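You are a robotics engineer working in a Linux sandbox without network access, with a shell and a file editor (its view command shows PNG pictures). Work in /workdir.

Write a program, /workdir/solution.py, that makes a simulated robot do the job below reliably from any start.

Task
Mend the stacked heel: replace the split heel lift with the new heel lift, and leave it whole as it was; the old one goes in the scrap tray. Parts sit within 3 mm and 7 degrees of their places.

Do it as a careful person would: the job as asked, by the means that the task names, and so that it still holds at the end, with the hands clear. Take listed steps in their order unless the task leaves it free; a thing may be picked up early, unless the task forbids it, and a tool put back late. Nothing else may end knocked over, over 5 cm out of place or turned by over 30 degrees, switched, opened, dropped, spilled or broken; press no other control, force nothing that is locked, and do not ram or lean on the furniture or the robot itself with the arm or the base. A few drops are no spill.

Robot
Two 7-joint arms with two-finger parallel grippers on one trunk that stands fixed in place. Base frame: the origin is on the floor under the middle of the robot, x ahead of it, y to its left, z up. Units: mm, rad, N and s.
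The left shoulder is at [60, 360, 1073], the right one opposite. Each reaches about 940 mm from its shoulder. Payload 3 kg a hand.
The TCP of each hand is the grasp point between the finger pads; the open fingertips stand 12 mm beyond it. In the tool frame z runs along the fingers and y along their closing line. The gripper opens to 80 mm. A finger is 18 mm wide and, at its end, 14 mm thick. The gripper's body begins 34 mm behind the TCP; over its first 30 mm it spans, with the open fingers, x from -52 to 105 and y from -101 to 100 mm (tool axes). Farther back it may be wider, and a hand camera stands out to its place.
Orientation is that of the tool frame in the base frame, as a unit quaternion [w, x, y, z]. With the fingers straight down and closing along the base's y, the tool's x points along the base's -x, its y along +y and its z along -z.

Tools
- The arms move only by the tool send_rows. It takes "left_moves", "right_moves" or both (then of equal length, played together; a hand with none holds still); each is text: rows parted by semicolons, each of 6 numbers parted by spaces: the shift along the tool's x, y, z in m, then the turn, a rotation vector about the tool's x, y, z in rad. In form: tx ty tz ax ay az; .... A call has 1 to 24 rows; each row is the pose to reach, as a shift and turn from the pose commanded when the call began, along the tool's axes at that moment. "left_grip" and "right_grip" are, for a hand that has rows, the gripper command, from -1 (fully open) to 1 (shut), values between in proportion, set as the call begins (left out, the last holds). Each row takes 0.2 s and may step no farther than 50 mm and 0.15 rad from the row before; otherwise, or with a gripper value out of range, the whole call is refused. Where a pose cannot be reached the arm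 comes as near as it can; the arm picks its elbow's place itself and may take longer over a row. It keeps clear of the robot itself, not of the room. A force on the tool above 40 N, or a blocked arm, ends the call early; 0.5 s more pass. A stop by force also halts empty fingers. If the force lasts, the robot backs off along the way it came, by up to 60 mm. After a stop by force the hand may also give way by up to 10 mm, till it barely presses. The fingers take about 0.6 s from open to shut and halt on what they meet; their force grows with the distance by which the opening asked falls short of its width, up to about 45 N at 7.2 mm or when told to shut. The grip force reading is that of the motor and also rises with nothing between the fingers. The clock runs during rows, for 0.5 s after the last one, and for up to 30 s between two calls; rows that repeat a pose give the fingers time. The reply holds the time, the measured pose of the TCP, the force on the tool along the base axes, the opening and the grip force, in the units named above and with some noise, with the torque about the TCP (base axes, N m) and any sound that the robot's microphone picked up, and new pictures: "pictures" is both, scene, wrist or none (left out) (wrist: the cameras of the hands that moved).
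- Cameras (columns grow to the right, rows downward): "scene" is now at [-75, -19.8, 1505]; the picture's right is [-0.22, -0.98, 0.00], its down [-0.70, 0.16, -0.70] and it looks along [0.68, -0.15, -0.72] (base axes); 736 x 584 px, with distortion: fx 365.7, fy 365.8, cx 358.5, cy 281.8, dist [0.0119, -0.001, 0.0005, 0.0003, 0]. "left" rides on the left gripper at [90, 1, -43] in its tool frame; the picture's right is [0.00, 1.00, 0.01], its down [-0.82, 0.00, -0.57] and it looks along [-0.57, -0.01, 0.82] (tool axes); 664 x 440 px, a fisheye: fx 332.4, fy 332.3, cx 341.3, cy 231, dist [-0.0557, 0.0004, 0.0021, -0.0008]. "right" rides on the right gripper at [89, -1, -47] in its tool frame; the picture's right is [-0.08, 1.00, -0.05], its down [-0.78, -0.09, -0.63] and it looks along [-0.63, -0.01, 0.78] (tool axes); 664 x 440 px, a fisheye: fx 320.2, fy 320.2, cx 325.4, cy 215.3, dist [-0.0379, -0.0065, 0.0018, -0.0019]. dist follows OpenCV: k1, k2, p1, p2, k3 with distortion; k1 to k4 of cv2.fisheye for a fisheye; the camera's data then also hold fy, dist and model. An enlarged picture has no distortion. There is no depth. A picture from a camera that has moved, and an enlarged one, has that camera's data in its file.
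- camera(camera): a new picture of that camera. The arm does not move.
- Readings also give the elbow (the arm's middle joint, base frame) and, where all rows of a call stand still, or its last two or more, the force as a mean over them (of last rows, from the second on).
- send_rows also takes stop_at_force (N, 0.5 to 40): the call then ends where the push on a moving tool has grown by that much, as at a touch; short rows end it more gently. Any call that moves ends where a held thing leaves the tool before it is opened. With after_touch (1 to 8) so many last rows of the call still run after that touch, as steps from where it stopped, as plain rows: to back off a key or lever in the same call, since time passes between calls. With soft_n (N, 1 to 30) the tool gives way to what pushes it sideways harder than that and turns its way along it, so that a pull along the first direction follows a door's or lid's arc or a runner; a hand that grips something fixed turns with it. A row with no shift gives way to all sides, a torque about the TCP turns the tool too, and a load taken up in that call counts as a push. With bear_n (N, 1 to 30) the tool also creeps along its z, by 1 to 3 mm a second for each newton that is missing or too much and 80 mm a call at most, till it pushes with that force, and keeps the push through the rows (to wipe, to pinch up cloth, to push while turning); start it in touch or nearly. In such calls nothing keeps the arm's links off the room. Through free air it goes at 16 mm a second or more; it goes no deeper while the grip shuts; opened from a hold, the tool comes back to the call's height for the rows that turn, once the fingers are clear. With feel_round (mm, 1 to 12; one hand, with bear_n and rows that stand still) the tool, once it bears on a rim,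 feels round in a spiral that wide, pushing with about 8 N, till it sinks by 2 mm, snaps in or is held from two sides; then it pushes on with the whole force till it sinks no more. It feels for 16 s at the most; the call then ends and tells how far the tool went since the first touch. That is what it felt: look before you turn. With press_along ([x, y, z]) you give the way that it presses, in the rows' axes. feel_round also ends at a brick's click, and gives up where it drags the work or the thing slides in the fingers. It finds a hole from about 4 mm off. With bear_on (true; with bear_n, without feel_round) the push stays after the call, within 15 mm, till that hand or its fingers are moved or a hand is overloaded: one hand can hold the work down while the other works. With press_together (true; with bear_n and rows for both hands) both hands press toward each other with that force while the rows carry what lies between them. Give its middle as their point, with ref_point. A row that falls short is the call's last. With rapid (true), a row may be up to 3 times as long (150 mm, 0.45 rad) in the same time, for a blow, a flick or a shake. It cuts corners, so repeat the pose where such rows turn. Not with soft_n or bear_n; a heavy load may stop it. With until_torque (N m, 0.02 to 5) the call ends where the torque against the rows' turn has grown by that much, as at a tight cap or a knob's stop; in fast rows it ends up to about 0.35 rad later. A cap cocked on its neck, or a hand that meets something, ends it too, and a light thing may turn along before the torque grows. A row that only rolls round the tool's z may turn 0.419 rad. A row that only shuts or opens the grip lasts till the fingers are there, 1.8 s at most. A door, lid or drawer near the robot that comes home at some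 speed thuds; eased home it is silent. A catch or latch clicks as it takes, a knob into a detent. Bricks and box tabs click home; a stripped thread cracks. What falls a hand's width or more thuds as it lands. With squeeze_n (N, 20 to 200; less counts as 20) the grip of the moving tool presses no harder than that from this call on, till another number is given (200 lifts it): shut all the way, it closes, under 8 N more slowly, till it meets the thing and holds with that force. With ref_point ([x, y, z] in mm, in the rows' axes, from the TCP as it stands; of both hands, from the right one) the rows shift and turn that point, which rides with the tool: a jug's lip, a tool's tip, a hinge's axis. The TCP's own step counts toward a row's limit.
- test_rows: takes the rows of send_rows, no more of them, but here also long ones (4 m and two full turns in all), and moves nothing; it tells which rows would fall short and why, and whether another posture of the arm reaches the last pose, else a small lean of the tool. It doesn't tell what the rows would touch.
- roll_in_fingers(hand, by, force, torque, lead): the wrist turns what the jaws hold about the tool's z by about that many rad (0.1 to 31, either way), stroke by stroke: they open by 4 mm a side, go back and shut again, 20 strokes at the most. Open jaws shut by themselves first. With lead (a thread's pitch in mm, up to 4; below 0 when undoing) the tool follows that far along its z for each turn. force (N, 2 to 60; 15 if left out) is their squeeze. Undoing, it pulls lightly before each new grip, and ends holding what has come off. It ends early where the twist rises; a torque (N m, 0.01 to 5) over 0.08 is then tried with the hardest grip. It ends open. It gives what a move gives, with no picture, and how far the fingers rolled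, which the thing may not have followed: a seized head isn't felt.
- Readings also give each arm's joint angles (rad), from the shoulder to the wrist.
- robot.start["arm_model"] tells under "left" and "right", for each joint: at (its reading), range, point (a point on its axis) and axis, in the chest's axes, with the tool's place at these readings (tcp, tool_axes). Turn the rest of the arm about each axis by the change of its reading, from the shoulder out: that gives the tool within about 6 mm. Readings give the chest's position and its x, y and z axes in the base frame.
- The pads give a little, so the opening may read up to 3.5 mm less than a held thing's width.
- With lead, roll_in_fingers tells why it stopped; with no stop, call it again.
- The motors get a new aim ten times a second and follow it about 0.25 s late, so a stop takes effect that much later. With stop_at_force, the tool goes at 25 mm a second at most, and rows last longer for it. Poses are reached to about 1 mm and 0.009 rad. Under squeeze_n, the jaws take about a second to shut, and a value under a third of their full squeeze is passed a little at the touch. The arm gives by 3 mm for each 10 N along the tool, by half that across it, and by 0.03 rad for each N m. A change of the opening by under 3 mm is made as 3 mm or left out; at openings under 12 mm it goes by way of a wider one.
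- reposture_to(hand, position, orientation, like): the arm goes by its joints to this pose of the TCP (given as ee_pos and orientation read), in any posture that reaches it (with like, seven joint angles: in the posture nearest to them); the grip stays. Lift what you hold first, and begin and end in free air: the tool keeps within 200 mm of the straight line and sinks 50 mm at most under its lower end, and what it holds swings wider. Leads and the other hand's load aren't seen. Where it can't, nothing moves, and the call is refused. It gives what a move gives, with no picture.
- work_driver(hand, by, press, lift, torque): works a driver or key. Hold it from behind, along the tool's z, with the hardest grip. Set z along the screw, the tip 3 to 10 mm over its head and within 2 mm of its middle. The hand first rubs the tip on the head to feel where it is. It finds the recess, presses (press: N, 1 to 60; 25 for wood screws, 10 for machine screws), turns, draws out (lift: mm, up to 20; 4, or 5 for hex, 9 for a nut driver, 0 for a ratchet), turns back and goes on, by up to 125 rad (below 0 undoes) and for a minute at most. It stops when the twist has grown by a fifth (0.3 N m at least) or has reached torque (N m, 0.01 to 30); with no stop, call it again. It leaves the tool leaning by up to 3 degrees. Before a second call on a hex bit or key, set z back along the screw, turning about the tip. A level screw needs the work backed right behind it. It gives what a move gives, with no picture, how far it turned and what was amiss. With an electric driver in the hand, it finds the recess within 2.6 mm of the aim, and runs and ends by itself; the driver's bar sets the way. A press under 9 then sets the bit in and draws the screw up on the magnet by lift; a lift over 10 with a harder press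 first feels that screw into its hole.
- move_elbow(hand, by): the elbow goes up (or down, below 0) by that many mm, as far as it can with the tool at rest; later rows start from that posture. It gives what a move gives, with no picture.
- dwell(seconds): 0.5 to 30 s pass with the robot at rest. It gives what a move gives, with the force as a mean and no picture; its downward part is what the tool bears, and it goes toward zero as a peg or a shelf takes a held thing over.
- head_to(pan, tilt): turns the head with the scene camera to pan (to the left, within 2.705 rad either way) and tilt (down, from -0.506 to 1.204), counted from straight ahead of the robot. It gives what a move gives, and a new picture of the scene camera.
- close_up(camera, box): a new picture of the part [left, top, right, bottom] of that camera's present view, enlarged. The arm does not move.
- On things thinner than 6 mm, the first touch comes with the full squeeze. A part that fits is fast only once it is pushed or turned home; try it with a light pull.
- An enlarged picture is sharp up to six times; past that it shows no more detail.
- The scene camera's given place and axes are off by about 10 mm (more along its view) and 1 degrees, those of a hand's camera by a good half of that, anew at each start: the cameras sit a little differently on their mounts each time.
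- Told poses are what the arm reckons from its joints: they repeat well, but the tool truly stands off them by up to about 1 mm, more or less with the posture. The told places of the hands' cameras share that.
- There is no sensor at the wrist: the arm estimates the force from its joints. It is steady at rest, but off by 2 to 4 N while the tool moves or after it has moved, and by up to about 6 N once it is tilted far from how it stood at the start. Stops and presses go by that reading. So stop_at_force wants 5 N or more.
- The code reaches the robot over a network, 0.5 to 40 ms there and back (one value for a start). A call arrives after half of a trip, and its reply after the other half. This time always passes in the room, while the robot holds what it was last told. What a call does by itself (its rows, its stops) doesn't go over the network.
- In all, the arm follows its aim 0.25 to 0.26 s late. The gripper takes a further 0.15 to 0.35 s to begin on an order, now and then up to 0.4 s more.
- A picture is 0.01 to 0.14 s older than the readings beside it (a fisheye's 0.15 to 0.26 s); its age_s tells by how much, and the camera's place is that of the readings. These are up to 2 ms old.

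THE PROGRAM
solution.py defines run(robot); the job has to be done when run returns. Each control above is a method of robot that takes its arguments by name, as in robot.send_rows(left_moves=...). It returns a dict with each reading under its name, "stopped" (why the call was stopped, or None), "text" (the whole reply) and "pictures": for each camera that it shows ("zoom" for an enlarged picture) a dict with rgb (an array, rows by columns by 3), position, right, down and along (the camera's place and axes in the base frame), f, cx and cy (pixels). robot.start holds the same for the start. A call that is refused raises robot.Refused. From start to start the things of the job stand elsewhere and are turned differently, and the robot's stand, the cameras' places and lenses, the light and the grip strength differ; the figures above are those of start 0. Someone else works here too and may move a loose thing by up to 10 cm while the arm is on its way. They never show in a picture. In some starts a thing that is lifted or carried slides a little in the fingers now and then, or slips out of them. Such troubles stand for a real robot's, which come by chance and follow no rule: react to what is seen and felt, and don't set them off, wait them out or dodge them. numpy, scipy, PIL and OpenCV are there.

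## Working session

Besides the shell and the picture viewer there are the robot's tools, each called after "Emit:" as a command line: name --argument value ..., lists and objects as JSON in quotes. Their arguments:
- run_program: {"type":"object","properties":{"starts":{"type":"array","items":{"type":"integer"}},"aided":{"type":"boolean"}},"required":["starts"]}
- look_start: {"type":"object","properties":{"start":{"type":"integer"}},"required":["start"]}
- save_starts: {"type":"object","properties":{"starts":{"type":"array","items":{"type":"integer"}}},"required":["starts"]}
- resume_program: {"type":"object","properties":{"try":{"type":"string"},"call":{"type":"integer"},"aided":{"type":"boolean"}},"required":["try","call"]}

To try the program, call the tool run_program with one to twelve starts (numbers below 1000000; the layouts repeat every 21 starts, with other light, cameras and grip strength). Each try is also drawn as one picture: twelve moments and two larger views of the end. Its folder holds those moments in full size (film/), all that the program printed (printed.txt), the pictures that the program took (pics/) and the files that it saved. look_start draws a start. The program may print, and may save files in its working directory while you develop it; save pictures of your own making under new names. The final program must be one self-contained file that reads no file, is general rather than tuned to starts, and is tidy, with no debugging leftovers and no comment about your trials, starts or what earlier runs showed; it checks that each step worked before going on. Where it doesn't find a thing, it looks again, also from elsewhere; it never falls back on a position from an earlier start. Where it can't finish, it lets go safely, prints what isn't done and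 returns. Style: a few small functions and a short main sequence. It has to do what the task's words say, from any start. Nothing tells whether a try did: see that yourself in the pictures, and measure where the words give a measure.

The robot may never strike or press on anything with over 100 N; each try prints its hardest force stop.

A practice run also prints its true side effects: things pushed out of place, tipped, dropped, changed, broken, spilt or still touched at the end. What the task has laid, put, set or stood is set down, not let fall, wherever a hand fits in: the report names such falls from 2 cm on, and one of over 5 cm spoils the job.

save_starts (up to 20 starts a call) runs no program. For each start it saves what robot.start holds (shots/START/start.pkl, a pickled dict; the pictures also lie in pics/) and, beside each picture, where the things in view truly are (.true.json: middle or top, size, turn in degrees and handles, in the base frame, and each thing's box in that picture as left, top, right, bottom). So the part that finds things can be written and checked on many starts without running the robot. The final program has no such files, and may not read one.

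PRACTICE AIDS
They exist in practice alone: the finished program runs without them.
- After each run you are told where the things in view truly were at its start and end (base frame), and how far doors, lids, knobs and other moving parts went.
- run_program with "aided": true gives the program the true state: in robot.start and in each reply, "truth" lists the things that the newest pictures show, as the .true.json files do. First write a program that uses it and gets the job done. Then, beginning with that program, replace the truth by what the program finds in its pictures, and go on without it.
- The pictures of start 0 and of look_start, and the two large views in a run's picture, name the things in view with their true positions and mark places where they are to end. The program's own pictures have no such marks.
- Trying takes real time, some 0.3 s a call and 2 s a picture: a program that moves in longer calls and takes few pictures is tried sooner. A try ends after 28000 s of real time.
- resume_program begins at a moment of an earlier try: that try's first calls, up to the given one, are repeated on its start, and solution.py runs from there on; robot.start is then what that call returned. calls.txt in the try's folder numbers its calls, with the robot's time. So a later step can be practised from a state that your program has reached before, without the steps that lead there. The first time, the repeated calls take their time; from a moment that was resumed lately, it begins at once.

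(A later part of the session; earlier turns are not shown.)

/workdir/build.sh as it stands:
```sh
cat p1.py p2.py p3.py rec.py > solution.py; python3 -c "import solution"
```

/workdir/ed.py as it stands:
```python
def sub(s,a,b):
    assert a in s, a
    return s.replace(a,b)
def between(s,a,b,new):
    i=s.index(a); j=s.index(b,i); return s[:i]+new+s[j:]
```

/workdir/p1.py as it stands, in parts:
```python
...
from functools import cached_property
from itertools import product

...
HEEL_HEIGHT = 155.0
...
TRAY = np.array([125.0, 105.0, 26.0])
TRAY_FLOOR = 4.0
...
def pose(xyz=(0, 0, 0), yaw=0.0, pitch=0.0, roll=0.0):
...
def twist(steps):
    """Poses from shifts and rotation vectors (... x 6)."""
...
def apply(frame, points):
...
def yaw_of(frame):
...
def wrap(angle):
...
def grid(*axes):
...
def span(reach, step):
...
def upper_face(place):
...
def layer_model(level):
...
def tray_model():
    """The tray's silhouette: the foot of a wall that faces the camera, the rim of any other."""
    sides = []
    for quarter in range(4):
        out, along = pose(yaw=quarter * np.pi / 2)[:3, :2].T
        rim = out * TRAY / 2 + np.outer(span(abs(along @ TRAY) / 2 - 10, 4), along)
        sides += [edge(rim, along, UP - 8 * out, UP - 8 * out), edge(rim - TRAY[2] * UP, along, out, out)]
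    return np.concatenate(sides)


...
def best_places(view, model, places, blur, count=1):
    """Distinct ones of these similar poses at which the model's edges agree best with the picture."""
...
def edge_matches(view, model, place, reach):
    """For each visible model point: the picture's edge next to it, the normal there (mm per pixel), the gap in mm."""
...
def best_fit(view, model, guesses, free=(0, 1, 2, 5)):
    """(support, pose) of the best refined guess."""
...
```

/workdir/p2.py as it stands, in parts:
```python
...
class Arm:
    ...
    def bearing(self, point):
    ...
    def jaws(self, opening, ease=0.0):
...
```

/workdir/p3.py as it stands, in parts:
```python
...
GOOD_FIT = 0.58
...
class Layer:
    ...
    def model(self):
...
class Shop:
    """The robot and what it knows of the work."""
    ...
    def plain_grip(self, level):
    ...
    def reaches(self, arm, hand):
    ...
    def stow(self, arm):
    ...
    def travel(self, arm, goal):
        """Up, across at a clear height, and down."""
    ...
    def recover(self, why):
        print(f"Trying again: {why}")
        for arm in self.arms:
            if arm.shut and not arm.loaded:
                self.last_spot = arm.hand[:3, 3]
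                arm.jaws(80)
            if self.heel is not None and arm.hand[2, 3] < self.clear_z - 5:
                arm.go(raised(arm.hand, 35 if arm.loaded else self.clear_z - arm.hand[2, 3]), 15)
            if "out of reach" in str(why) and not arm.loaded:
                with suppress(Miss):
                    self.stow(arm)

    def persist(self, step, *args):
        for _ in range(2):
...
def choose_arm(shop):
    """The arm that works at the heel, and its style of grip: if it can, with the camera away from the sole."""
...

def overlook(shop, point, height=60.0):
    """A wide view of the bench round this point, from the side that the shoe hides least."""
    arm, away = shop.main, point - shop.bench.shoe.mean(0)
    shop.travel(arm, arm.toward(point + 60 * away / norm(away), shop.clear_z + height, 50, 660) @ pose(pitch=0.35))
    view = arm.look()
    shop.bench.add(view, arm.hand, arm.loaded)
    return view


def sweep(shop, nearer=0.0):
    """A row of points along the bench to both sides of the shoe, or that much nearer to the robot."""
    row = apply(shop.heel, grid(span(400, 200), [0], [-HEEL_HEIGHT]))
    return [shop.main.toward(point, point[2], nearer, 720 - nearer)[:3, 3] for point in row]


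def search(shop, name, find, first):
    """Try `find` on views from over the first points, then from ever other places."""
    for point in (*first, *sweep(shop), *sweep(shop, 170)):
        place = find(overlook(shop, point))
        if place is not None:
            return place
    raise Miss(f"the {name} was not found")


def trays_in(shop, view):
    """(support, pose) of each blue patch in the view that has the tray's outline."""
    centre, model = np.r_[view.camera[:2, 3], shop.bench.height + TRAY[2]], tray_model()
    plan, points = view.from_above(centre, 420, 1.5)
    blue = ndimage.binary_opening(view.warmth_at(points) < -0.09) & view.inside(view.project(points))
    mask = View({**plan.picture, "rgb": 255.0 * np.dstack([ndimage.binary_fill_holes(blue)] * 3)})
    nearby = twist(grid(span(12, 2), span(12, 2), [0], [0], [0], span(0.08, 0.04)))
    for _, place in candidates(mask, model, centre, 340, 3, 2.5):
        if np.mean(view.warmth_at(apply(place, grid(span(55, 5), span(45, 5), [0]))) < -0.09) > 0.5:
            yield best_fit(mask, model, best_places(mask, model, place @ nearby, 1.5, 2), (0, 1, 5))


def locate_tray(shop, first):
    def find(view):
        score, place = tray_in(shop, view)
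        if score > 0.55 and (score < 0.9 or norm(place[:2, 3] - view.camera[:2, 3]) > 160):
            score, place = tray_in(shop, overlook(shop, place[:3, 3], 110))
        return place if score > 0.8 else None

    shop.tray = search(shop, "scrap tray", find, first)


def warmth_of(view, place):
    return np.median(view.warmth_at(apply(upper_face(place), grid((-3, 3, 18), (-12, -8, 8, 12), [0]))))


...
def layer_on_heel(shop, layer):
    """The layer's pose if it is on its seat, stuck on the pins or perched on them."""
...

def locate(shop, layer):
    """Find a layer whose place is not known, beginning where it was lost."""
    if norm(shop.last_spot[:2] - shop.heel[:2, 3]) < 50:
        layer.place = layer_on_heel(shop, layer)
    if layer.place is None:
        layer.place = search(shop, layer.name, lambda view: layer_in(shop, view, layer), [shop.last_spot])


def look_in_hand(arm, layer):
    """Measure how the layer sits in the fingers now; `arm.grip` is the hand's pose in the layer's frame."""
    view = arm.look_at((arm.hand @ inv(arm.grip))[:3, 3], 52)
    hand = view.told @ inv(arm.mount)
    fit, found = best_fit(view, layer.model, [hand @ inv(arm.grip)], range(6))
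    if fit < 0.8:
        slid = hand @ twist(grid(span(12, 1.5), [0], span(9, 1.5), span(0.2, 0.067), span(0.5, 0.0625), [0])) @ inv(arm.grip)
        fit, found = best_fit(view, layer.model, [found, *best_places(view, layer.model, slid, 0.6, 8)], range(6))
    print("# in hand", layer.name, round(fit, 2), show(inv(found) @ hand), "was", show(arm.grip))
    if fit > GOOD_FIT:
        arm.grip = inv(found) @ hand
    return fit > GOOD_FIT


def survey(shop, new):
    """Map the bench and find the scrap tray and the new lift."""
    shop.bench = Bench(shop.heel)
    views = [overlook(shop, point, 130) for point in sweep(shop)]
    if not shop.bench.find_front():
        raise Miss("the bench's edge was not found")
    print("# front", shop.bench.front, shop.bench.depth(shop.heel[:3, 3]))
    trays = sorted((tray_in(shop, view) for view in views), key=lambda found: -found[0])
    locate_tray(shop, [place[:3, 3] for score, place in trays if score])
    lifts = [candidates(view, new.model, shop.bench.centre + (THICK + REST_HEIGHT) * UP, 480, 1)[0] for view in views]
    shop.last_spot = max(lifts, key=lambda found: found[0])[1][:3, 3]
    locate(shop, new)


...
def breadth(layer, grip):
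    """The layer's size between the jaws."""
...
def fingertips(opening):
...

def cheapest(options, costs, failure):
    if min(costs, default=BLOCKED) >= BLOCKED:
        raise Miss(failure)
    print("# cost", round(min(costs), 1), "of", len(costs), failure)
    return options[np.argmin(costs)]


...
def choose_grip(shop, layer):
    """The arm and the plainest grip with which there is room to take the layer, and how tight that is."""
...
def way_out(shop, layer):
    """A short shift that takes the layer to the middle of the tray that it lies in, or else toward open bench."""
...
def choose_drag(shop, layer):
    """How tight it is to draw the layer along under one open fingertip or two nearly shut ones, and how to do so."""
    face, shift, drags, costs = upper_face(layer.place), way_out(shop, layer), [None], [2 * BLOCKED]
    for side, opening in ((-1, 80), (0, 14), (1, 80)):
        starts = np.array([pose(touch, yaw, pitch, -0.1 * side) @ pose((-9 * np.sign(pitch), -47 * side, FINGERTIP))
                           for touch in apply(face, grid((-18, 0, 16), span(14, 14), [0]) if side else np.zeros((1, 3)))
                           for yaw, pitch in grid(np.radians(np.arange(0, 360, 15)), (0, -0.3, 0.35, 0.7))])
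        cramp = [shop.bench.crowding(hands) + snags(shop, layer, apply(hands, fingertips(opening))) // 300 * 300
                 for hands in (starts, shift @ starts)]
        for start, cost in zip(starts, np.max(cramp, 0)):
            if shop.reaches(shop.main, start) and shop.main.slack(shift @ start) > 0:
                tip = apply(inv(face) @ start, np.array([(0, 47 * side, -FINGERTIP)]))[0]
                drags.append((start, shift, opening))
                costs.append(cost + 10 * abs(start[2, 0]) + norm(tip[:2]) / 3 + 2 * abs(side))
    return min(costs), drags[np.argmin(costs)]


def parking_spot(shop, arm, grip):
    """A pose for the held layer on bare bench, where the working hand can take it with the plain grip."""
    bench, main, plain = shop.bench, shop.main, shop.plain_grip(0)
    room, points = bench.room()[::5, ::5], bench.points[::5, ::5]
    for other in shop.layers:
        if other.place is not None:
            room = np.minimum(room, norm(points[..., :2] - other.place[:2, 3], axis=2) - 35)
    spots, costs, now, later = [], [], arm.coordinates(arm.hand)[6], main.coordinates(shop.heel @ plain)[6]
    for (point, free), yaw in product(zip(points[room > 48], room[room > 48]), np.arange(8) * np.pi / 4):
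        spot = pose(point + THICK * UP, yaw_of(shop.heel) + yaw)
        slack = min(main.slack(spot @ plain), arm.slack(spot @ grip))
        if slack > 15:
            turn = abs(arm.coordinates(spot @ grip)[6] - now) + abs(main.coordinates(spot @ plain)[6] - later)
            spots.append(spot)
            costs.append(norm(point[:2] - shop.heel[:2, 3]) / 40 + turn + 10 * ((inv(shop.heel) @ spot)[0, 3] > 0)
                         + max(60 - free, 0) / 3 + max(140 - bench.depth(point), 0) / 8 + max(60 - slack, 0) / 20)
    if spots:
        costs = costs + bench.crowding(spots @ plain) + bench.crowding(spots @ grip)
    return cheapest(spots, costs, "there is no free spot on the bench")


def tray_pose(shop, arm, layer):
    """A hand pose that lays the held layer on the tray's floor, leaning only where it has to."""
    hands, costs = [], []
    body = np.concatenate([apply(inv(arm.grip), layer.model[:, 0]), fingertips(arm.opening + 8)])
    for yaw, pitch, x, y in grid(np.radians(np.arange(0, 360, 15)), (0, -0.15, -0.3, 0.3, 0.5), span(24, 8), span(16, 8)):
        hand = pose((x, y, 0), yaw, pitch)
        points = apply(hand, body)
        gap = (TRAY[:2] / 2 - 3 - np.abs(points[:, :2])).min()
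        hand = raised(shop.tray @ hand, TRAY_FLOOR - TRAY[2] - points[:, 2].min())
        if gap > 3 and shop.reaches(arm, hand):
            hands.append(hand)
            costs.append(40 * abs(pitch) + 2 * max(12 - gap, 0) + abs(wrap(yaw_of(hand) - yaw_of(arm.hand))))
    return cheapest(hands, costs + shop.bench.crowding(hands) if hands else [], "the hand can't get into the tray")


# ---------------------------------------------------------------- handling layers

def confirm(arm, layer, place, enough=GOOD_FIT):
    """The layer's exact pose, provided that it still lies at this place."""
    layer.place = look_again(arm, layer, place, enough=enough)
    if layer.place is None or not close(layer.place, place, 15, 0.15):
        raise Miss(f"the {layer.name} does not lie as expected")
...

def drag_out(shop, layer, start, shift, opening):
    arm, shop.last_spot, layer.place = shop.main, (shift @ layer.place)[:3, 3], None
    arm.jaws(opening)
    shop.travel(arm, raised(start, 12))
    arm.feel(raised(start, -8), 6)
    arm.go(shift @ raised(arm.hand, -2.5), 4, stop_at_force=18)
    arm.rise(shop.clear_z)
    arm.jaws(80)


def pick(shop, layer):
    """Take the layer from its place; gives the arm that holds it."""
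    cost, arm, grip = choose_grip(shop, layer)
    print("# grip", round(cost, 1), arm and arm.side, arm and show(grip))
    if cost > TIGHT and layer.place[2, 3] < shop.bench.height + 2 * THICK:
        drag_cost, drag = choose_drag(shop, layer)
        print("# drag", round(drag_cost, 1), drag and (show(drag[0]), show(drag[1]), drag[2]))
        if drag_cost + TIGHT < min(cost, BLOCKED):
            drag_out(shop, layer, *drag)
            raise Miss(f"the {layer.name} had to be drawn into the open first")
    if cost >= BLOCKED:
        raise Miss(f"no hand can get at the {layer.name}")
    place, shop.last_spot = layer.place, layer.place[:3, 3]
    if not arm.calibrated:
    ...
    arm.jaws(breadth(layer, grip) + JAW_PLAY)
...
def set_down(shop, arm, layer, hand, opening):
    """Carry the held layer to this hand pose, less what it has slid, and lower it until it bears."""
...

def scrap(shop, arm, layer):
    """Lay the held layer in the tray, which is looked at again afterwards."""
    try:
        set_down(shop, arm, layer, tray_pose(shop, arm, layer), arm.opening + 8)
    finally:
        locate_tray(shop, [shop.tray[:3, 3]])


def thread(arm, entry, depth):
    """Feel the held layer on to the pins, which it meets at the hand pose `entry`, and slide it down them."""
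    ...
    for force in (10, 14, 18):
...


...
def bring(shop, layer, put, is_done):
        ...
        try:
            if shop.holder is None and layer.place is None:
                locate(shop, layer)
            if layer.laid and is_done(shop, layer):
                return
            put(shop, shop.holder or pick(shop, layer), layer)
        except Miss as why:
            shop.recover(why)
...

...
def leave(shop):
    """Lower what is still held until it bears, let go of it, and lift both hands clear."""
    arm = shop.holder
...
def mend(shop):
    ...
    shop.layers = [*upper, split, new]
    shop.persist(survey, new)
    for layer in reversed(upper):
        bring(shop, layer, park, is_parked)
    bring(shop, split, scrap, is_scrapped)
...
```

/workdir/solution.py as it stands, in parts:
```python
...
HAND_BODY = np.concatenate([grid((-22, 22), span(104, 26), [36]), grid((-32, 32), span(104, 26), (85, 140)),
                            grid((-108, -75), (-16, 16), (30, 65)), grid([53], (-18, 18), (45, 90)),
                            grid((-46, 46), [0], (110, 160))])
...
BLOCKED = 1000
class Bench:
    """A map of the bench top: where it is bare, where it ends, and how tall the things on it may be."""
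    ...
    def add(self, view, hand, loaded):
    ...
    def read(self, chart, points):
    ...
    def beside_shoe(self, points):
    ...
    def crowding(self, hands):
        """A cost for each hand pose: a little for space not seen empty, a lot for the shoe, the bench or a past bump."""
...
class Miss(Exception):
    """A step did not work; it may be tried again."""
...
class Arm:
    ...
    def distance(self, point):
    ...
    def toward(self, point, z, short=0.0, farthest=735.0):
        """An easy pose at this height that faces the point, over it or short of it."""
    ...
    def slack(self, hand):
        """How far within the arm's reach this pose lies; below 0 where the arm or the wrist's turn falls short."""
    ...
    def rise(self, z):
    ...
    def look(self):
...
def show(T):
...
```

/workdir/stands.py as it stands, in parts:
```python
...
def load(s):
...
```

View /workdir/v/a.png

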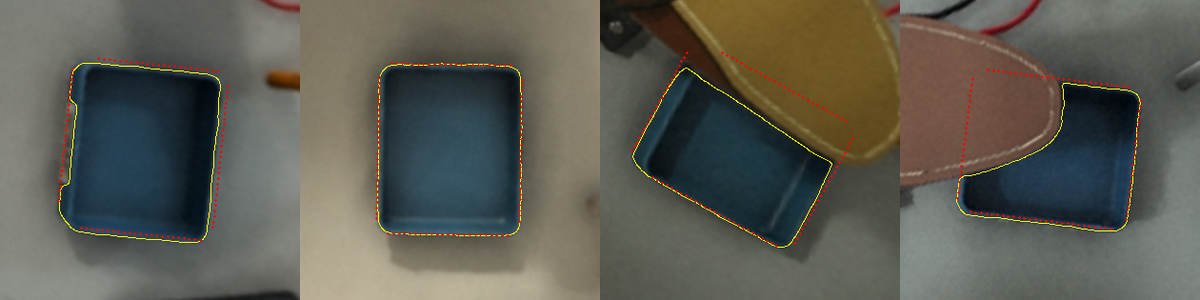

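```bash
cd /workdir && python3 - <<'E'
from ed import *
s=open('p1.py').read()
s=sub(s,"rim = out * TRAY / 2 +","rim = out * (TRAY / 2 - 0.8) +")
open('p1.py','w').write(s)
s=open('p3.py').read()
s=between(s,"def overlook(shop","def trays_in",'''def overlook(shop, point, height=60.0):
    """A wide view of the bench round this point, from the side that the shoe hides least."""
    arm, away = shop.main, point - shop.bench.shoe.mean(0)
    pitch = np.interp(arm.distance(point), (720, 860), (0.35, 0))
    above = arm.toward(point + 80 * away / norm(away), shop.clear_z + height, 50, 730 - 200 * pitch)
    shop.travel(arm, above @ pose(pitch=pitch))
    view = arm.look()
    shop.bench.add(view, arm.hand, arm.loaded)
    return view


def sweep(shop, nearer=0.0):
    """A row of points along the bench to both sides of the shoe, or that much nearer to the robot."""
    row = apply(shop.heel, grid(span(400, 200), [0], [-HEEL_HEIGHT]))
    return [shop.main.toward(point, point[2], nearer, 720 - nearer)[:3, 3] for point in row]


def search(shop, point):
    """Views from over this point, and then from ever other places."""
    return (overlook(shop, spot) for spot in (point, *sweep(shop), *sweep(shop, 170)))


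''')
s=between(s,"def locate_tray","def warmth_of",'''def locate_tray(shop, views):
    """Take the tray to be where two views from different places agree that it is, or where it was."""
    seen = [] if shop.tray is None else [(0.8, shop.tray, np.zeros(3))]
    for view in views:
        for fit, place in trays_in(shop, view):
            print("# tray", round(fit, 2), show(place))
            for old_fit, old_place, eye in seen:
                if min(fit, old_fit) > 0.42 and norm((place - old_place)[:3, 3]) < 6 and norm(view.camera[:3, 3] - eye) > 80:
                    shop.tray = place if fit > old_fit else old_place
                    return
            seen.append((fit, place, view.camera[:3, 3]))
    raise Miss("the scrap tray was not found")


''')
s=between(s,"def locate(shop, layer)","def look_in_hand",'''def locate(shop, layer):
    """The pose of a layer whose place is not known; the search begins where it was lost."""
    on_heel = [layer_on_heel(shop, layer)] if norm(shop.last_spot[:2] - shop.heel[:2, 3]) < 50 else []
    for place in chain(on_heel, (layer_in(shop, view, layer) for view in search(shop, shop.last_spot))):
        if place is not None:
            return place
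    raise Miss(f"the {layer.name} was not found")


''')
s=between(s,"    trays = sorted((tray_in","    lifts = [","    locate_tray(shop, chain(views, search(shop, shop.bench.centre)))\n")
s=sub(s,"    locate(shop, new)\n","    new.place = locate(shop, new)\n")
s=sub(s,"                locate(shop, layer)\n","                layer.place = locate(shop, layer)\n")
s=s.replace("locate_tray(shop, [shop.tray[:3, 3]])","locate_tray(shop, search(shop, shop.tray[:3, 3]))")
s=between(s,"def tray_pose","# ---------------------------------------------------------------- handling",'''def tray_pose(shop, arm, layer):
    """A hand pose that lays the held layer on the tray's floor, leaning only as far as it has to."""
    hands, costs = [], []
    body = np.concatenate([apply(inv(arm.grip), layer.model[:, 0]), fingertips(arm.opening + 8)])
    leans = sorted(grid(span(0.6, 0.15), span(0.6, 0.15), [0]), key=norm)
    for lean, yaw in product(leans, np.radians(np.arange(0, 360, 15))):
        if norm(lean) > 0.7 or 60 * norm(lean) > min(costs, default=BLOCKED):
            break
        hand = twist(np.r_[0, 0, 0, lean]) @ pose(yaw=yaw)
        low, high = apply(hand, body).min(0), apply(hand, body).max(0)
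        middle, play = (low + high)[:2] / 2, (TRAY - 6 - high + low)[:2] / 2 - 3.5
        for shift in grid(span(1, 0.5), span(1, 0.5)) * play if play.min() > 0 else []:
            goal = shop.tray @ pose((*(shift - middle), TRAY_FLOOR - TRAY[2] - low[2])) @ hand
            if shop.reaches(arm, goal):
                hands.append(goal)
                costs.append(60 * norm(lean) + 30 * abs(hand[2, 1]) + 2 * max(9 - (play - np.abs(shift)).min(), 0)
                             + abs(wrap(yaw_of(goal) - yaw_of(arm.hand))) + shop.bench.crowding([goal])[0])
    return cheapest(hands, costs, "the hand can't get into the tray")


''')
s=between(s,"def scrap(shop","def thread",'''def scrap(shop, arm, layer):
    """See that the tray is still there, and lay the held layer in it."""
    locate_tray(shop, search(shop, shop.tray[:3, 3]))
    set_down(shop, arm, layer, tray_pose(shop, arm, layer), arm.opening + 8)


''') if False else s
s=sub(s,'''        with suppress(Miss):
            arm.rise(arm.shoulder[2] - 60)
''','''        with suppress(Miss):
            if arm.calibrated:
                shop.stow(arm)
''')
s=sub(s,"and lift both hands clear.","and take the hands out of the way.")
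open('p3.py','w').write(s)
s=open('p1.py').read()
s=sub(s,"from itertools import product","from itertools import chain, product")
open('p1.py','w').write(s)
E
sh build.sh; python3 t14.py | cut -c1-150 | sed -n '1p;4p;13,15p'
cat > t16.py <<'E'
import os,types,time,io,contextlib,numpy as np
import solution as S
from stands import load
done={}
for s in sorted(int(x) for x in os.listdir('shots')):
    st,T,_=load(s)
    if not all(k in T for k in ('heel scrap','new heel lift')): continue
    key=tuple(np.round(T['rubber heel tip'][0][:2]/8))+(s%21,)
    if key in done: continue
    done[key]=1
    shop=S.Shop(types.SimpleNamespace(start=st))
    P=lambda n,z:S.pose(T[n][0]+(0,0,z),np.radians(T[n][1]))
    shop.heel=P('rubber heel tip',5); shop.tray=P('heel scrap',22); shop.main,shop.style=S.choose_arm(shop)
    b=shop.bench=S.Bench(shop.heel); b.points=np.zeros((2,2,3)); b.tops=np.zeros((2,2)); b.bare=np.ones((2,2),bool)
    new=S.Layer('n',1,P('new heel lift',5)@S.pose((2.5,0,0)))
    c,arm,g=S.choose_grip(shop,new)
    a=shop.main; a.grip=shop.plain_grip(1); a.reply=dict(a.reply); a.reply[a.side+'_grip_width']=54
    t=time.time(); o=io.StringIO()
    with contextlib.redirect_stdout(o):
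        try: h=S.show(S.tray_pose(shop,a,new))
        except S.Miss: h='NONE'
    tc=float(o.getvalue().split()[2]) if h!='NONE' else 999
    if c>15 or tc>25: print(s,a.side[0],shop.style[0],'new',int(a.distance(new.place[:3,3])),round(c),arm and arm.side[0],'tray',int(a.distance(shop.tray[:3,3])),tc,h,'%.1fs'%(time.time()-t))
print(len(done))
E
python3 t16.py
```

```text
020_start17 0.51:5/1 0.52:4/0 0.55:2/0 0.53:2/0
021_start22 0.49:3/1 0.60:1/1 0.77:3/0 0.71:3/1 0.71:1/0
028_start30 X0.32(-238,917) X0.35(-259,967) 0.47:4/1 X0.17(613,693) 0.49:4/0 0.50:3/1 0.15:40/28 0.53:4/0 0.09:50/17 0.53:1/1
028_start49 0.60:3/0 0.90:1/0 0.62:3/0 0.53:15/1
028_start60 X0.35(801,-522) 0.48:8/0 0.20:9/5 0.27:29/23 0.48:4/0 0.48:3/1 0.70:2/1 0.69:4/1 0.75:0/0
0 r 0 new 587 17 r tray 693 0.1 [657.0 -7.0 735.0 | 7.0 0.0 0.0] 0.1s
2 r 0 new 614 29 r tray 657 0.1 [666.0 -104.0 728.0 | 4.0 0.0 0.0] 0.1s
6 r 0 new 807 18 r tray 777 10.5 [724.4 -764.0 750.9 | 21.2 -8.3 -2.2] 0.2s
7 r 0 new 732 0 r tray 597 44.3 [616.1 -592.2 741.8 | 61.0 -24.3 0.0] 7.9s
9 r 0 new 681 6 r tray 663 46.3 [692.7 -563.7 757.3 | 37.0 -18.2 6.3] 7.1s
11 r 0 new 766 18 r tray 741 26.7 [789.9 -505.9 731.0 | 141.0 0.0 0.0] 2.1s
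13 r 0 new 801 20 l tray 621 0.0 [630.3 -612.6 741.0 | 1.0 0.0 0.0] 0.1s
16 r 0 new 824 20 l tray 599 7.3 [623.3 -551.7 733.0 | 35.0 0.0 0.0] 0.1s
30 l 0 new 284 9 l tray 595 46.4 [564.2 694.4 743.7 | 39.3 12.1 12.3] 8.7s
49 l 0 new 432 0 l tray 853 999 NONE 2.0s
93 r 0 new 536 0 r tray 489 45.2 [233.7 -819.6 742.3 | -8.0 -18.2 6.3] 8.5s
420011 r 0 new 766 18 r tray 742 26.7 [789.9 -506.9 743.0 | 141.0 0.0 0.0] 2.0s
28
```

```bash
cd /workdir && python3 - <<'E'
from ed import *
s=open('p1.py').read()
s=sub(s,"rim = out * (TRAY / 2 - 0.8) +","rim = out * TRAY / 2 +")
open('p1.py','w').write(s)
s=open('p3.py').read()
s=sub(s,'''            yield best_fit(mask, model, best_places(mask, model, place @ nearby, 1.5, 2), (0, 1, 5))
''','''            place = best_fit(mask, model, best_places(mask, model, place @ nearby, 2.5, 1), (0, 1, 5))[1]
            yield np.mean(np.abs(edge_matches(mask, model, place, 4)[3]) < 3.5), place
''')
open('p3.py','w').write(s)
E
sh build.sh; python3 t14.py | cut -c1-150 | sed -n '1p;4p;13,15p'
python3 - <<'E'
import types,numpy as np
import solution as S
from solution import *
from stands import load
st,T,_=load(49)
shop=S.Shop(types.SimpleNamespace(start=st))
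P=lambda n,z:S.pose(T[n][0]+(0,0,z),np.radians(T[n][1]))
shop.heel=P('rubber heel tip',5); shop.tray=P('heel scrap',22); shop.main,shop.style=S.choose_arm(shop)
b=shop.bench=S.Bench(shop.heel); b.points=np.zeros((2,2,3)); b.tops=np.zeros((2,2))
for arm in shop.arms:
  for lift in (0,15,30):
    grip=shop.plain_grip(1); res=[]
    body = np.concatenate([apply(inv(grip), layer_model(1)[:, 0]), fingertips(62)])
    for lean, yaw in product(grid(span(0.75, 0.15), span(0.75, 0.15), [0]), np.radians(np.arange(0, 360, 15))):
        if norm(lean)>0.8: continue
        hand = twist(np.r_[0, 0, 0, lean]) @ pose(yaw=yaw)
        low, high = apply(hand, body).min(0), apply(hand, body).max(0)
        middle, play = (low + high)[:2] / 2, (TRAY - 6 - high + low)[:2] / 2 - 3.5
        for shift in grid([-1], span(1, 0.5)) * play if play.min() > 0 else []:
            goal = shop.tray @ pose((*(shift - middle), TRAY_FLOOR - TRAY[2] - low[2]+lift)) @ hand
            sl=arm.slack(goal)
            if sl>-25 and sl!=-1:
                p=apply(goal,HAND_BODY); h=p[:,2]-b.height
                res.append((sl,np.maximum(b.beside_shoe(p),h-155).min(),h.min(),norm(lean),show(goal)))
    print(arm.side,lift,len(res))
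    for r in sorted(res,key=lambda r:-min(r[0],r[1]-3,r[2]-5))[:2]: print('  ',np.round(r[:4],2),r[4])
E
```

```text
020_start17 0.83:4/1 0.58:5/3 0.81:3/0 0.81:3/0
021_start22 1.00:1/0 0.77:0/1 1.00:2/0 1.00:0/1 1.00:2/1
028_start30 X0.38(-237,916) X0.36(-260,966) 0.70:3/1 X0.27(622,683) 0.93:2/0 0.76:2/1 0.40:52/0 0.24:47/17 0.77:2/1 0.43:48/2 0.22:57/7 0.75:2/0
028_start49 0.64:2/0 0.99:2/0 0.70:1/0 0.69:1/0
028_start60 X0.37(800,-522) 0.53:9/1 0.28:9/5 X0.22(19,-783) 0.68:3/0 0.97:3/0 1.00:2/0 1.00:1/1 1.00:3/1
right 0 1272
   [4.73 6.7  6.54 0.67] [817.9 16.4 768.8 | 97.1 -20.0 -33.5]
   [-0.07 12.55  9.9   0.62] [815.8 16.7 767.8 | 110.9 -17.4 -31.4]
right 15 1449
   [13.86 25.4  14.65  0.76] [814.0 13.9 786.0 | 114.0 -22.6 -38.6]
   [12.95 12.64 19.25  0.67] [812.8 18.5 785.7 | 109.8 -11.3 -37.0]
right 30 1592
   [17.79 25.4  29.65  0.76] [814.0 13.9 801.0 | 114.0 -22.6 -38.6]
   [12.92 21.87 26.07  0.76] [819.4 11.6 796.9 | 100.3 -31.3 -32.4]
left 0 2616
   [-0.88 -2.13  8.36  0.64] [819.0 19.4 765.3 | 67.2 -24.8 -27.6]
   [17.46 -4.76  1.63  0.75] [815.1 21.8 770.0 | 69.1 -24.1 -36.7]
left 15 2724
   [-1.87  8.94  7.61  0.75] [818.1 16.9 780.1 | 69.8 -33.0 -29.2]
   [-1.78 -0.15  7.61  0.75] [822.7 25.1 780.1 | 69.8 -33.0 -29.2]
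left 30 2793
   [ 1.58  5.66 15.87  0.75] [817.9 16.7 795.3 | 52.9 -39.2 -19.1]
   [ 1.49  8.94 22.61  0.75] [818.1 16.9 795.1 | 69.8 -33.0 -29.2]
```

```bash
cd /workdir && python3 - <<'E'
from ed import *
s=open('p3.py').read()
s=sub(s,"min(fit, old_fit) > 0.42","min(fit, old_fit) > GOOD_FIT")
s=sub(s,"[(0.8, shop.tray, np.zeros(3))]","[(0.9, shop.tray, np.zeros(3))]")
s=sub(s,'''def tray_pose(shop, arm, layer):
    """A hand pose that lays the held layer on the tray's floor, leaning only as far as it has to."""
    hands, costs = [], []
    body = np.concatenate([apply(inv(arm.grip), layer.model[:, 0]), fingertips(arm.opening + 8)])
''','''def tray_pose(shop, arm, body):
    """A hand pose that sets these points of its own on the tray's floor, leaning only as far as it has to."""
    hands, costs = [], []
''')
s=sub(s,"def cheapest(",'''def handful(layer, grip):
    """Points of a held layer and of the fingertips that let go of it, in the hand's frame."""
    return np.concatenate([apply(inv(grip), layer.model[:, 0]), fingertips(breadth(layer, grip) + 6)])


def cheapest(''')
s=sub(s,"tray_pose(shop, arm, layer), arm.opening + 8)","tray_pose(shop, arm, handful(layer, arm.grip)), arm.opening + 8)")
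s=between(s,"def drag_out","    arm.jaws(opening)\n    shop.travel",'''def drag(shop, start, shift, opening):
    """Press lightly on what lies under the fingertips at this pose, and draw it along."""
    arm = shop.main
''')
s=sub(s,"drag_cost, drag = choose_drag(shop, layer)","drag_cost, start, shift, opening = choose_drag(shop, layer)")
s=sub(s,"drag and (show(drag[0]), show(drag[1]), drag[2])","opening and (show(start), show(shift), opening)")
s=sub(s,"            drag_out(shop, layer, *drag)\n","            shop.last_spot, layer.place = (shift @ layer.place)[:3, 3], None\n            drag(shop, start, shift, opening)\n")
s=sub(s,"    face, shift, drags, costs = upper_face(layer.place), way_out(shop, layer), [None], [2 * BLOCKED]\n","    face, shift, options = upper_face(layer.place), way_out(shop, layer), [(2 * BLOCKED, None, None, None)]\n")
s=between(s,"                drags.append(","def parking_spot",'''                options.append((cost + 10 * abs(start[2, 0]) + norm(tip[:2]) / 3 + 2 * abs(side), start, shift, opening))
    return min(options, key=lambda option: option[0])


''')
s=sub(s,"def scrap(shop",'''def ready_tray(shop, layer):
    """Draw the tray a little nearer if the hand could not lay the layer in it where it stands."""
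    arm, middle = shop.main, shop.tray[:3, 3]
    with suppress(Miss):
        tray_pose(shop, arm, 1.1 * handful(layer, shop.plain_grip(layer.level)))
        return
    way = pose(yaw=arm.bearing(middle))[:3, 0] + shop.bench.front[0]
    try:
        drag(shop, tray_pose(shop, arm, fingertips(14)), pose(-38 * way / norm(way)), 14)
    except Miss as why:
        shop.recover(why)
    locate_tray(shop, search(shop, middle))


def scrap(shop''')
s=sub(s,"    shop.persist(survey, new)\n","    shop.persist(survey, new)\n    ready_tray(shop, split)\n")
s=sub(s,'''        try:
            if shop.holder is None and layer.place is None:
                layer.place = locate(shop, layer)
            if layer.laid and is_done(shop, layer):
                return
''','''        if shop.holder is None and layer.place is None:
            layer.place = shop.persist(locate, layer)
        if layer.laid and is_done(shop, layer):
            return
        try:
''')
open('p3.py','w').write(s)
E
sh build.sh
```

```text
(no output)
```

Emit:
run_program --starts '[49,114,175,93,261,50]' --aided true

```text
start 49: the program ran to its end; ended at 524 s after 233 calls; force stops 0; side effects: none; picture: runs/029_start49/film.png
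truly, at the start (base frame, mm): heel lift middle [712.0, 224.0, 839.0], turned -51.0 degrees; new heel lift middle [470.0, 502.0, 748.0], turned -98.0 degrees; heel lift middle [713.0, 222.0, 859.0], turned -51.0 degrees; heel lift middle [714.0, 222.0, 869.0], turned -51.0 degrees; rubber heel tip middle [714.0, 221.0, 879.0], turned -51.0 degrees; split heel lift middle [713.0, 223.0, 849.0], turned -51.0 degrees; heel scrap top [845.0, 26.0, 733.0], turned -29.0 degrees; scrap tray middle [845.0, 26.0, 742.0], turned -29.0 degrees; steamer filler cap middle [834.0, 558.0, 900.0], turned -87.0 degrees; lift rest middle [470.0, 503.0, 736.0], turned -98.0 degrees; mobile phone middle [590.0, 510.0, 733.0], turned -2.0 degrees; rechargeable cell middle [971.0, 32.0, 754.0], turned -9.0 degrees; scooter battery middle [781.0, 427.0, 780.0], turned -36.0 degrees
truly, at the end (base frame, mm): heel lift middle [712.0, 224.0, 839.0], turned -51.0 degrees; new heel lift middle [712.0, 223.0, 849.0], turned -51.0 degrees; heel lift middle [713.0, 222.0, 859.0], turned -51.0 degrees; heel lift middle [714.0, 221.0, 869.0], turned -51.0 degrees; rubber heel tip middle [714.0, 221.0, 879.0], turned -51.0 degrees; split heel lift middle [795.0, 10.0, 738.0], turned 56.0 degrees; heel scrap top [797.0, 19.0, 733.0], turned -29.0 degrees; lift rest middle [470.0, 503.0, 736.0], turned -98.0 degrees; mobile phone middle [590.0, 510.0, 733.0], turned -2.0 degrees; coin middle [580.0, 627.0, 730.0], turned -57.0 degrees
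truly, parts that move: battery charger switch slides from 0 (shut) to 14 (open) mm: 0 at the start, 0 to 0 on the way, 0 at the end; cordless clothes steamer power slides from 0 (shut) to 14 (open) mm: 0 at the start, 0 to 0 on the way, 0 at the end; punch lever turns from 0 (shut) to 35 (open) degrees: -0 at the start, -0 to -0 on the way, -0 at the end; bobble remover power slides from 0 (shut) to 14 (open) mm: -0 at the start, -0 to -0 on the way, -0 at the end; cell charger lid turns from 0 (shut) to 105 (open) degrees: 94.4 at the start, 94.4 to 94.4 on the way, 94.4 at the end
The heel is mended.

start 114: the program ran to its end; ended at 741 s after 267 calls; force stops 0; side effects: none; picture: runs/029_start114/film.png
truly, at the start (base frame, mm): heel lift middle [312.0, 702.0, 828.0], turned -1.0 degrees; heel lift middle [314.0, 702.0, 848.0], turned -1.0 degrees; heel lift middle [315.0, 702.0, 858.0], turned -1.0 degrees; rubber heel tip middle [316.0, 702.0, 868.0], turned -1.0 degrees; split heel lift middle [313.0, 702.0, 838.0], turned -1.0 degrees; heel scrap top [551.0, 696.0, 722.0], turned -7.0 degrees
truly, at the end (base frame, mm): heel lift middle [312.0, 702.0, 828.0], turned -1.0 degrees; new heel lift middle [313.0, 702.0, 838.0], turned -1.0 degrees; heel lift middle [113.0, 708.0, 733.0], turned 0.0 degrees; heel lift middle [104.0, 701.0, 723.0], turned -1.0 degrees; rubber heel tip middle [192.0, 676.0, 723.0], turned -2.0 degrees; split heel lift middle [557.0, 691.0, 727.0], turned 37.0 degrees; heel scrap top [554.0, 693.0, 722.0], turned -7.0 degrees
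truly, parts that move: battery charger switch slides from 0 (shut) to 14 (open) mm: 0 at the start, 0 to 0 on the way, 0 at the end; bobble remover power slides from 0 (shut) to 14 (open) mm: -0 at the start, -0 to -0 on the way, -0 at the end; punch lever turns from 0 (shut) to 35 (open) degrees: -0 at the start, -0 to -0 on the way, -0 at the end; label printer print button slides from 0 (shut) to 3 (open) mm: -0 at the start, -0 to -0 on the way, -0 at the end; label printer power button slides from 0 (shut) to 3 (open) mm: -0 at the start, -0 to -0 on the way, -0 at the end; cell charger lid turns from 0 (shut) to 105 (open) degrees: 102.5 at the start, 102.5 to 102.5 on the way, 102.5 at the end; cordless clothes steamer power slides from 0 (shut) to 14 (open) mm: 0 at the start, 0 to 0 on the way, 0 at the end
T: the left hand  row 6 (left hand): the held thing left the tool; the commanded pose
T: the left hand  row 15 (left hand): the held thing left the tool; the commanded pos
T: the lift 3 was not found
T: the lift 3 was not found
The heel is not mended: the lift 3 was not found

start 175: the program ran to its end; ended at 220 s after 83 calls; force stops 0; side effects: none; picture: runs/029_start175/film.png
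truly, at the start (base frame, mm): heel lift middle [712.0, 224.0, 835.0], turned -51.0 degrees; new heel lift middle [470.0, 502.0, 744.0], turned -98.0 degrees; heel lift middle [713.0, 222.0, 855.0], turned -51.0 degrees; heel lift middle [714.0, 222.0, 865.0], turned -51.0 degrees; rubber heel tip middle [714.0, 221.0, 875.0], turned -51.0 degrees; split heel lift middle [713.0, 223.0, 845.0], turned -51.0 degrees; heel scrap top [845.0, 26.0, 729.0], turned -29.0 degrees; steamer filler cap middle [834.0, 558.0, 897.0], turned -87.0 degrees; lift rest middle [470.0, 503.0, 732.0], turned -98.0 degrees; mobile phone middle [590.0, 510.0, 729.0], turned -2.0 degrees; bobble remover power middle [714.0, 648.0, 802.0], slid to 0.0 (shut 0.0, open 14.0)
truly, at the end (base frame, mm): heel lift middle [712.0, 224.0, 835.0], turned -51.0 degrees; new heel lift middle [470.0, 502.0, 744.0], turned -98.0 degrees; heel lift middle [713.0, 222.0, 855.0], turned -51.0 degrees; heel lift middle [714.0, 222.0, 865.0], turned -51.0 degrees; rubber heel tip middle [714.0, 221.0, 875.0], turned -51.0 degrees; split heel lift middle [713.0, 223.0, 845.0], turned -51.0 degrees; heel scrap top [806.0, 19.0, 729.0], turned -30.0 degrees; lift rest middle [470.0, 503.0, 732.0], turned -98.0 degrees; mobile phone middle [590.0, 510.0, 729.0], turned -2.0 degrees
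truly, parts that move: bobble remover power slides from 0 (shut) to 14 (open) mm: 0 at the start, 0 to 0 on the way, 0 at the end; battery charger switch slides from 0 (shut) to 14 (open) mm: 0 at the start, 0 to 0 on the way, 0 at the end; punch lever turns from 0 (shut) to 35 (open) degrees: -0 at the start, -0 to -0 on the way, -0 at the end; cordless clothes steamer power slides from 0 (shut) to 14 (open) mm: 0 at the start, 0 to 0 on the way, 0 at the end; cell charger lid turns from 0 (shut) to 105 (open) degrees: 95 at the start, 95 to 95 on the way, 95 at the end
The heel is not mended: the scrap tray was not found

start 93: the program ran to its end; ended at 926 s after 320 calls; force stops 0; side effects: heel tip on the floor; picture: runs/029_start93/film.png
truly, at the start (base frame, mm): heel lift middle [418.0, -649.0, 825.0], turned -136.0 degrees; new heel lift middle [598.0, -379.0, 735.0], turned -160.0 degrees; heel lift middle [417.0, -650.0, 845.0], turned -136.0 degrees; heel lift middle [416.0, -650.0, 855.0], turned -136.0 degrees; rubber heel tip middle [416.0, -651.0, 865.0], turned -136.0 degrees; split heel lift middle [418.0, -649.0, 835.0], turned -136.0 degrees; heel scrap top [245.0, -813.0, 719.0], turned -142.0 degrees; scooter battery middle [564.0, -677.0, 767.0], turned -155.0 degrees; lift rest middle [598.0, -379.0, 722.0], turned -160.0 degrees; steamer filler cap middle [748.0, -754.0, 887.0], turned 174.0 degrees; scrap tray middle [245.0, -813.0, 728.0], turned -142.0 degrees; red lead middle [482.0, -865.0, 719.0]
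truly, at the end (base frame, mm): heel lift middle [418.0, -649.0, 825.0], turned -136.0 degrees; new heel lift middle [598.0, -379.0, 735.0], turned -160.0 degrees; heel lift middle [417.0, -650.0, 845.0], turned -136.0 degrees; heel lift middle [416.0, -650.0, 855.0], turned -136.0 degrees; rubber heel tip middle [314.0, -402.0, 0.0], turned -74.0 degrees; split heel lift middle [418.0, -649.0, 835.0], turned -136.0 degrees; heel scrap top [245.0, -813.0, 719.0], turned -142.0 degrees; lift rest middle [598.0, -379.0, 722.0], turned -160.0 degrees; scooter battery middle [564.0, -677.0, 767.0], turned -155.0 degrees
truly, parts that move: bobble remover power slides from 0 (shut) to 14 (open) mm: 0 at the start, 0 to 0 on the way, 0 at the end; battery charger switch slides from 0 (shut) to 14 (open) mm: 0 at the start, 0 to 0 on the way, 0 at the end; punch lever turns from 0 (shut) to 35 (open) degrees: -0 at the start, -0 to -0 on the way, -0 at the end; cell charger lid turns from 0 (shut) to 105 (open) degrees: 96.2 at the start, 96.2 to 96.2 on the way, 96.2 at the end
T: the right hand  row 8 (right hand): the held thing left the tool; the commanded po
T: the rubber tip does not lie as expected
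T: the rubber tip was not found
T: the rubber tip was not found
The heel is not mended: the rubber tip was not found

start 261: the program ran to its end; ended at 541 s after 225 calls; force stops 0; side effects: none; picture: runs/029_start261/film.png
truly, at the start (base frame, mm): heel lift middle [276.0, -717.0, 825.0], turned -136.0 degrees; new heel lift middle [455.0, -448.0, 734.0], turned -160.0 degrees; heel lift middle [274.0, -718.0, 844.0], turned -136.0 degrees; heel lift middle [274.0, -719.0, 854.0], turned -136.0 degrees; rubber heel tip middle [273.0, -720.0, 865.0], turned -136.0 degrees; split heel lift middle [275.0, -718.0, 834.0], turned -136.0 degrees; lift rest middle [455.0, -447.0, 722.0], turned -160.0 degrees; steamer filler cap middle [605.0, -822.0, 886.0], turned 174.0 degrees; mobile phone middle [587.0, -584.0, 718.0], turned -70.0 degrees; bobble remover power middle [656.0, -689.0, 791.0], slid to 0.0 (shut 0.0, open 14.0); scooter battery middle [421.0, -746.0, 766.0], turned -155.0 degrees
truly, at the end (base frame, mm): heel lift middle [276.0, -717.0, 825.0], turned -136.0 degrees; new heel lift middle [275.0, -718.0, 834.0], turned -136.0 degrees; heel lift middle [274.0, -719.0, 844.0], turned -136.0 degrees; heel lift middle [274.0, -719.0, 854.0], turned -136.0 degrees; rubber heel tip middle [273.0, -720.0, 865.0], turned -136.0 degrees; split heel lift middle [92.0, -883.0, 723.0], turned -100.0 degrees; heel scrap top [99.0, -882.0, 718.0], turned -142.0 degrees; lift rest middle [455.0, -447.0, 722.0], turned -160.0 degrees; mobile phone middle [587.0, -584.0, 718.0], turned -70.0 degrees
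truly, parts that move: bobble remover power slides from 0 (shut) to 14 (open) mm: 0 at the start, 0 to 0 on the way, 0 at the end; cordless clothes steamer power slides from 0 (shut) to 14 (open) mm: 0 at the start, 0 to 0 on the way, 0 at the end; battery charger switch slides from 0 (shut) to 14 (open) mm: 0 at the start, 0 to 0 on the way, 0 at the end; punch lever turns from 0 (shut) to 35 (open) degrees: -0 at the start, -0 to -0 on the way, -0 at the end; cell charger lid turns from 0 (shut) to 105 (open) degrees: 98.1 at the start, 98.1 to 98.1 on the way, 98.1 at the end; label printer print button slides from 0 (shut) to 3 (open) mm: -0 at the start, -0 to -0 on the way, -0 at the end
The heel is mended.

start 50: the program ran to its end; ended at 540 s after 230 calls; force stops 0; side effects: none; picture: runs/029_start50/film.png
truly, at the start (base frame, mm): heel lift middle [368.0, -787.0, 827.0], turned -133.0 degrees; new heel lift middle [581.0, -485.0, 736.0], turned -90.0 degrees; heel lift middle [367.0, -789.0, 847.0], turned -133.0 degrees; heel lift middle [366.0, -789.0, 857.0], turned -133.0 degrees; rubber heel tip middle [366.0, -790.0, 867.0], turned -133.0 degrees; split heel lift middle [368.0, -788.0, 837.0], turned -133.0 degrees; heel scrap top [165.0, -955.0, 721.0], turned -160.0 degrees; lift rest middle [601.0, -479.0, 724.0], turned -117.0 degrees
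truly, at the end (base frame, mm): heel lift middle [368.0, -787.0, 827.0], turned -133.0 degrees; new heel lift middle [368.0, -788.0, 837.0], turned -133.0 degrees; heel lift middle [367.0, -789.0, 847.0], turned -133.0 degrees; heel lift middle [367.0, -789.0, 857.0], turned -133.0 degrees; rubber heel tip middle [366.0, -790.0, 867.0], turned -133.0 degrees; split heel lift middle [149.0, -955.0, 726.0], turned -24.0 degrees; heel scrap top [165.0, -955.0, 721.0], turned -160.0 degrees; lift rest middle [601.0, -479.0, 724.0], turned -117.0 degrees
truly, parts that move: bobble remover power slides from 0 (shut) to 14 (open) mm: -0 at the start, -0 to -0 on the way, -0 at the end; battery charger switch slides from 0 (shut) to 14 (open) mm: 0 at the start, 0 to 0 on the way, 0 at the end; punch lever turns from 0 (shut) to 35 (open) degrees: -0 at the start, -0 to -0 on the way, -0 at the end; label printer print button slides from 0 (shut) to 3 (open) mm: -0 at the start, -0 to -0 on the way, -0 at the end; cordless clothes steamer power slides from 0 (shut) to 14 (open) mm: 0 at the start, 0 to 0 on the way, 0 at the end; cell charger lid turns from 0 (shut) to 105 (open) degrees: 105 at the start, 105 to 105 on the way, 105 at the end
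T: the right hand  row 8 (right hand): the held thing left the tool; the commanded po
T: the right hand  row 6 (right hand): the held thing left the tool; the commanded po
The heel is mended.
```

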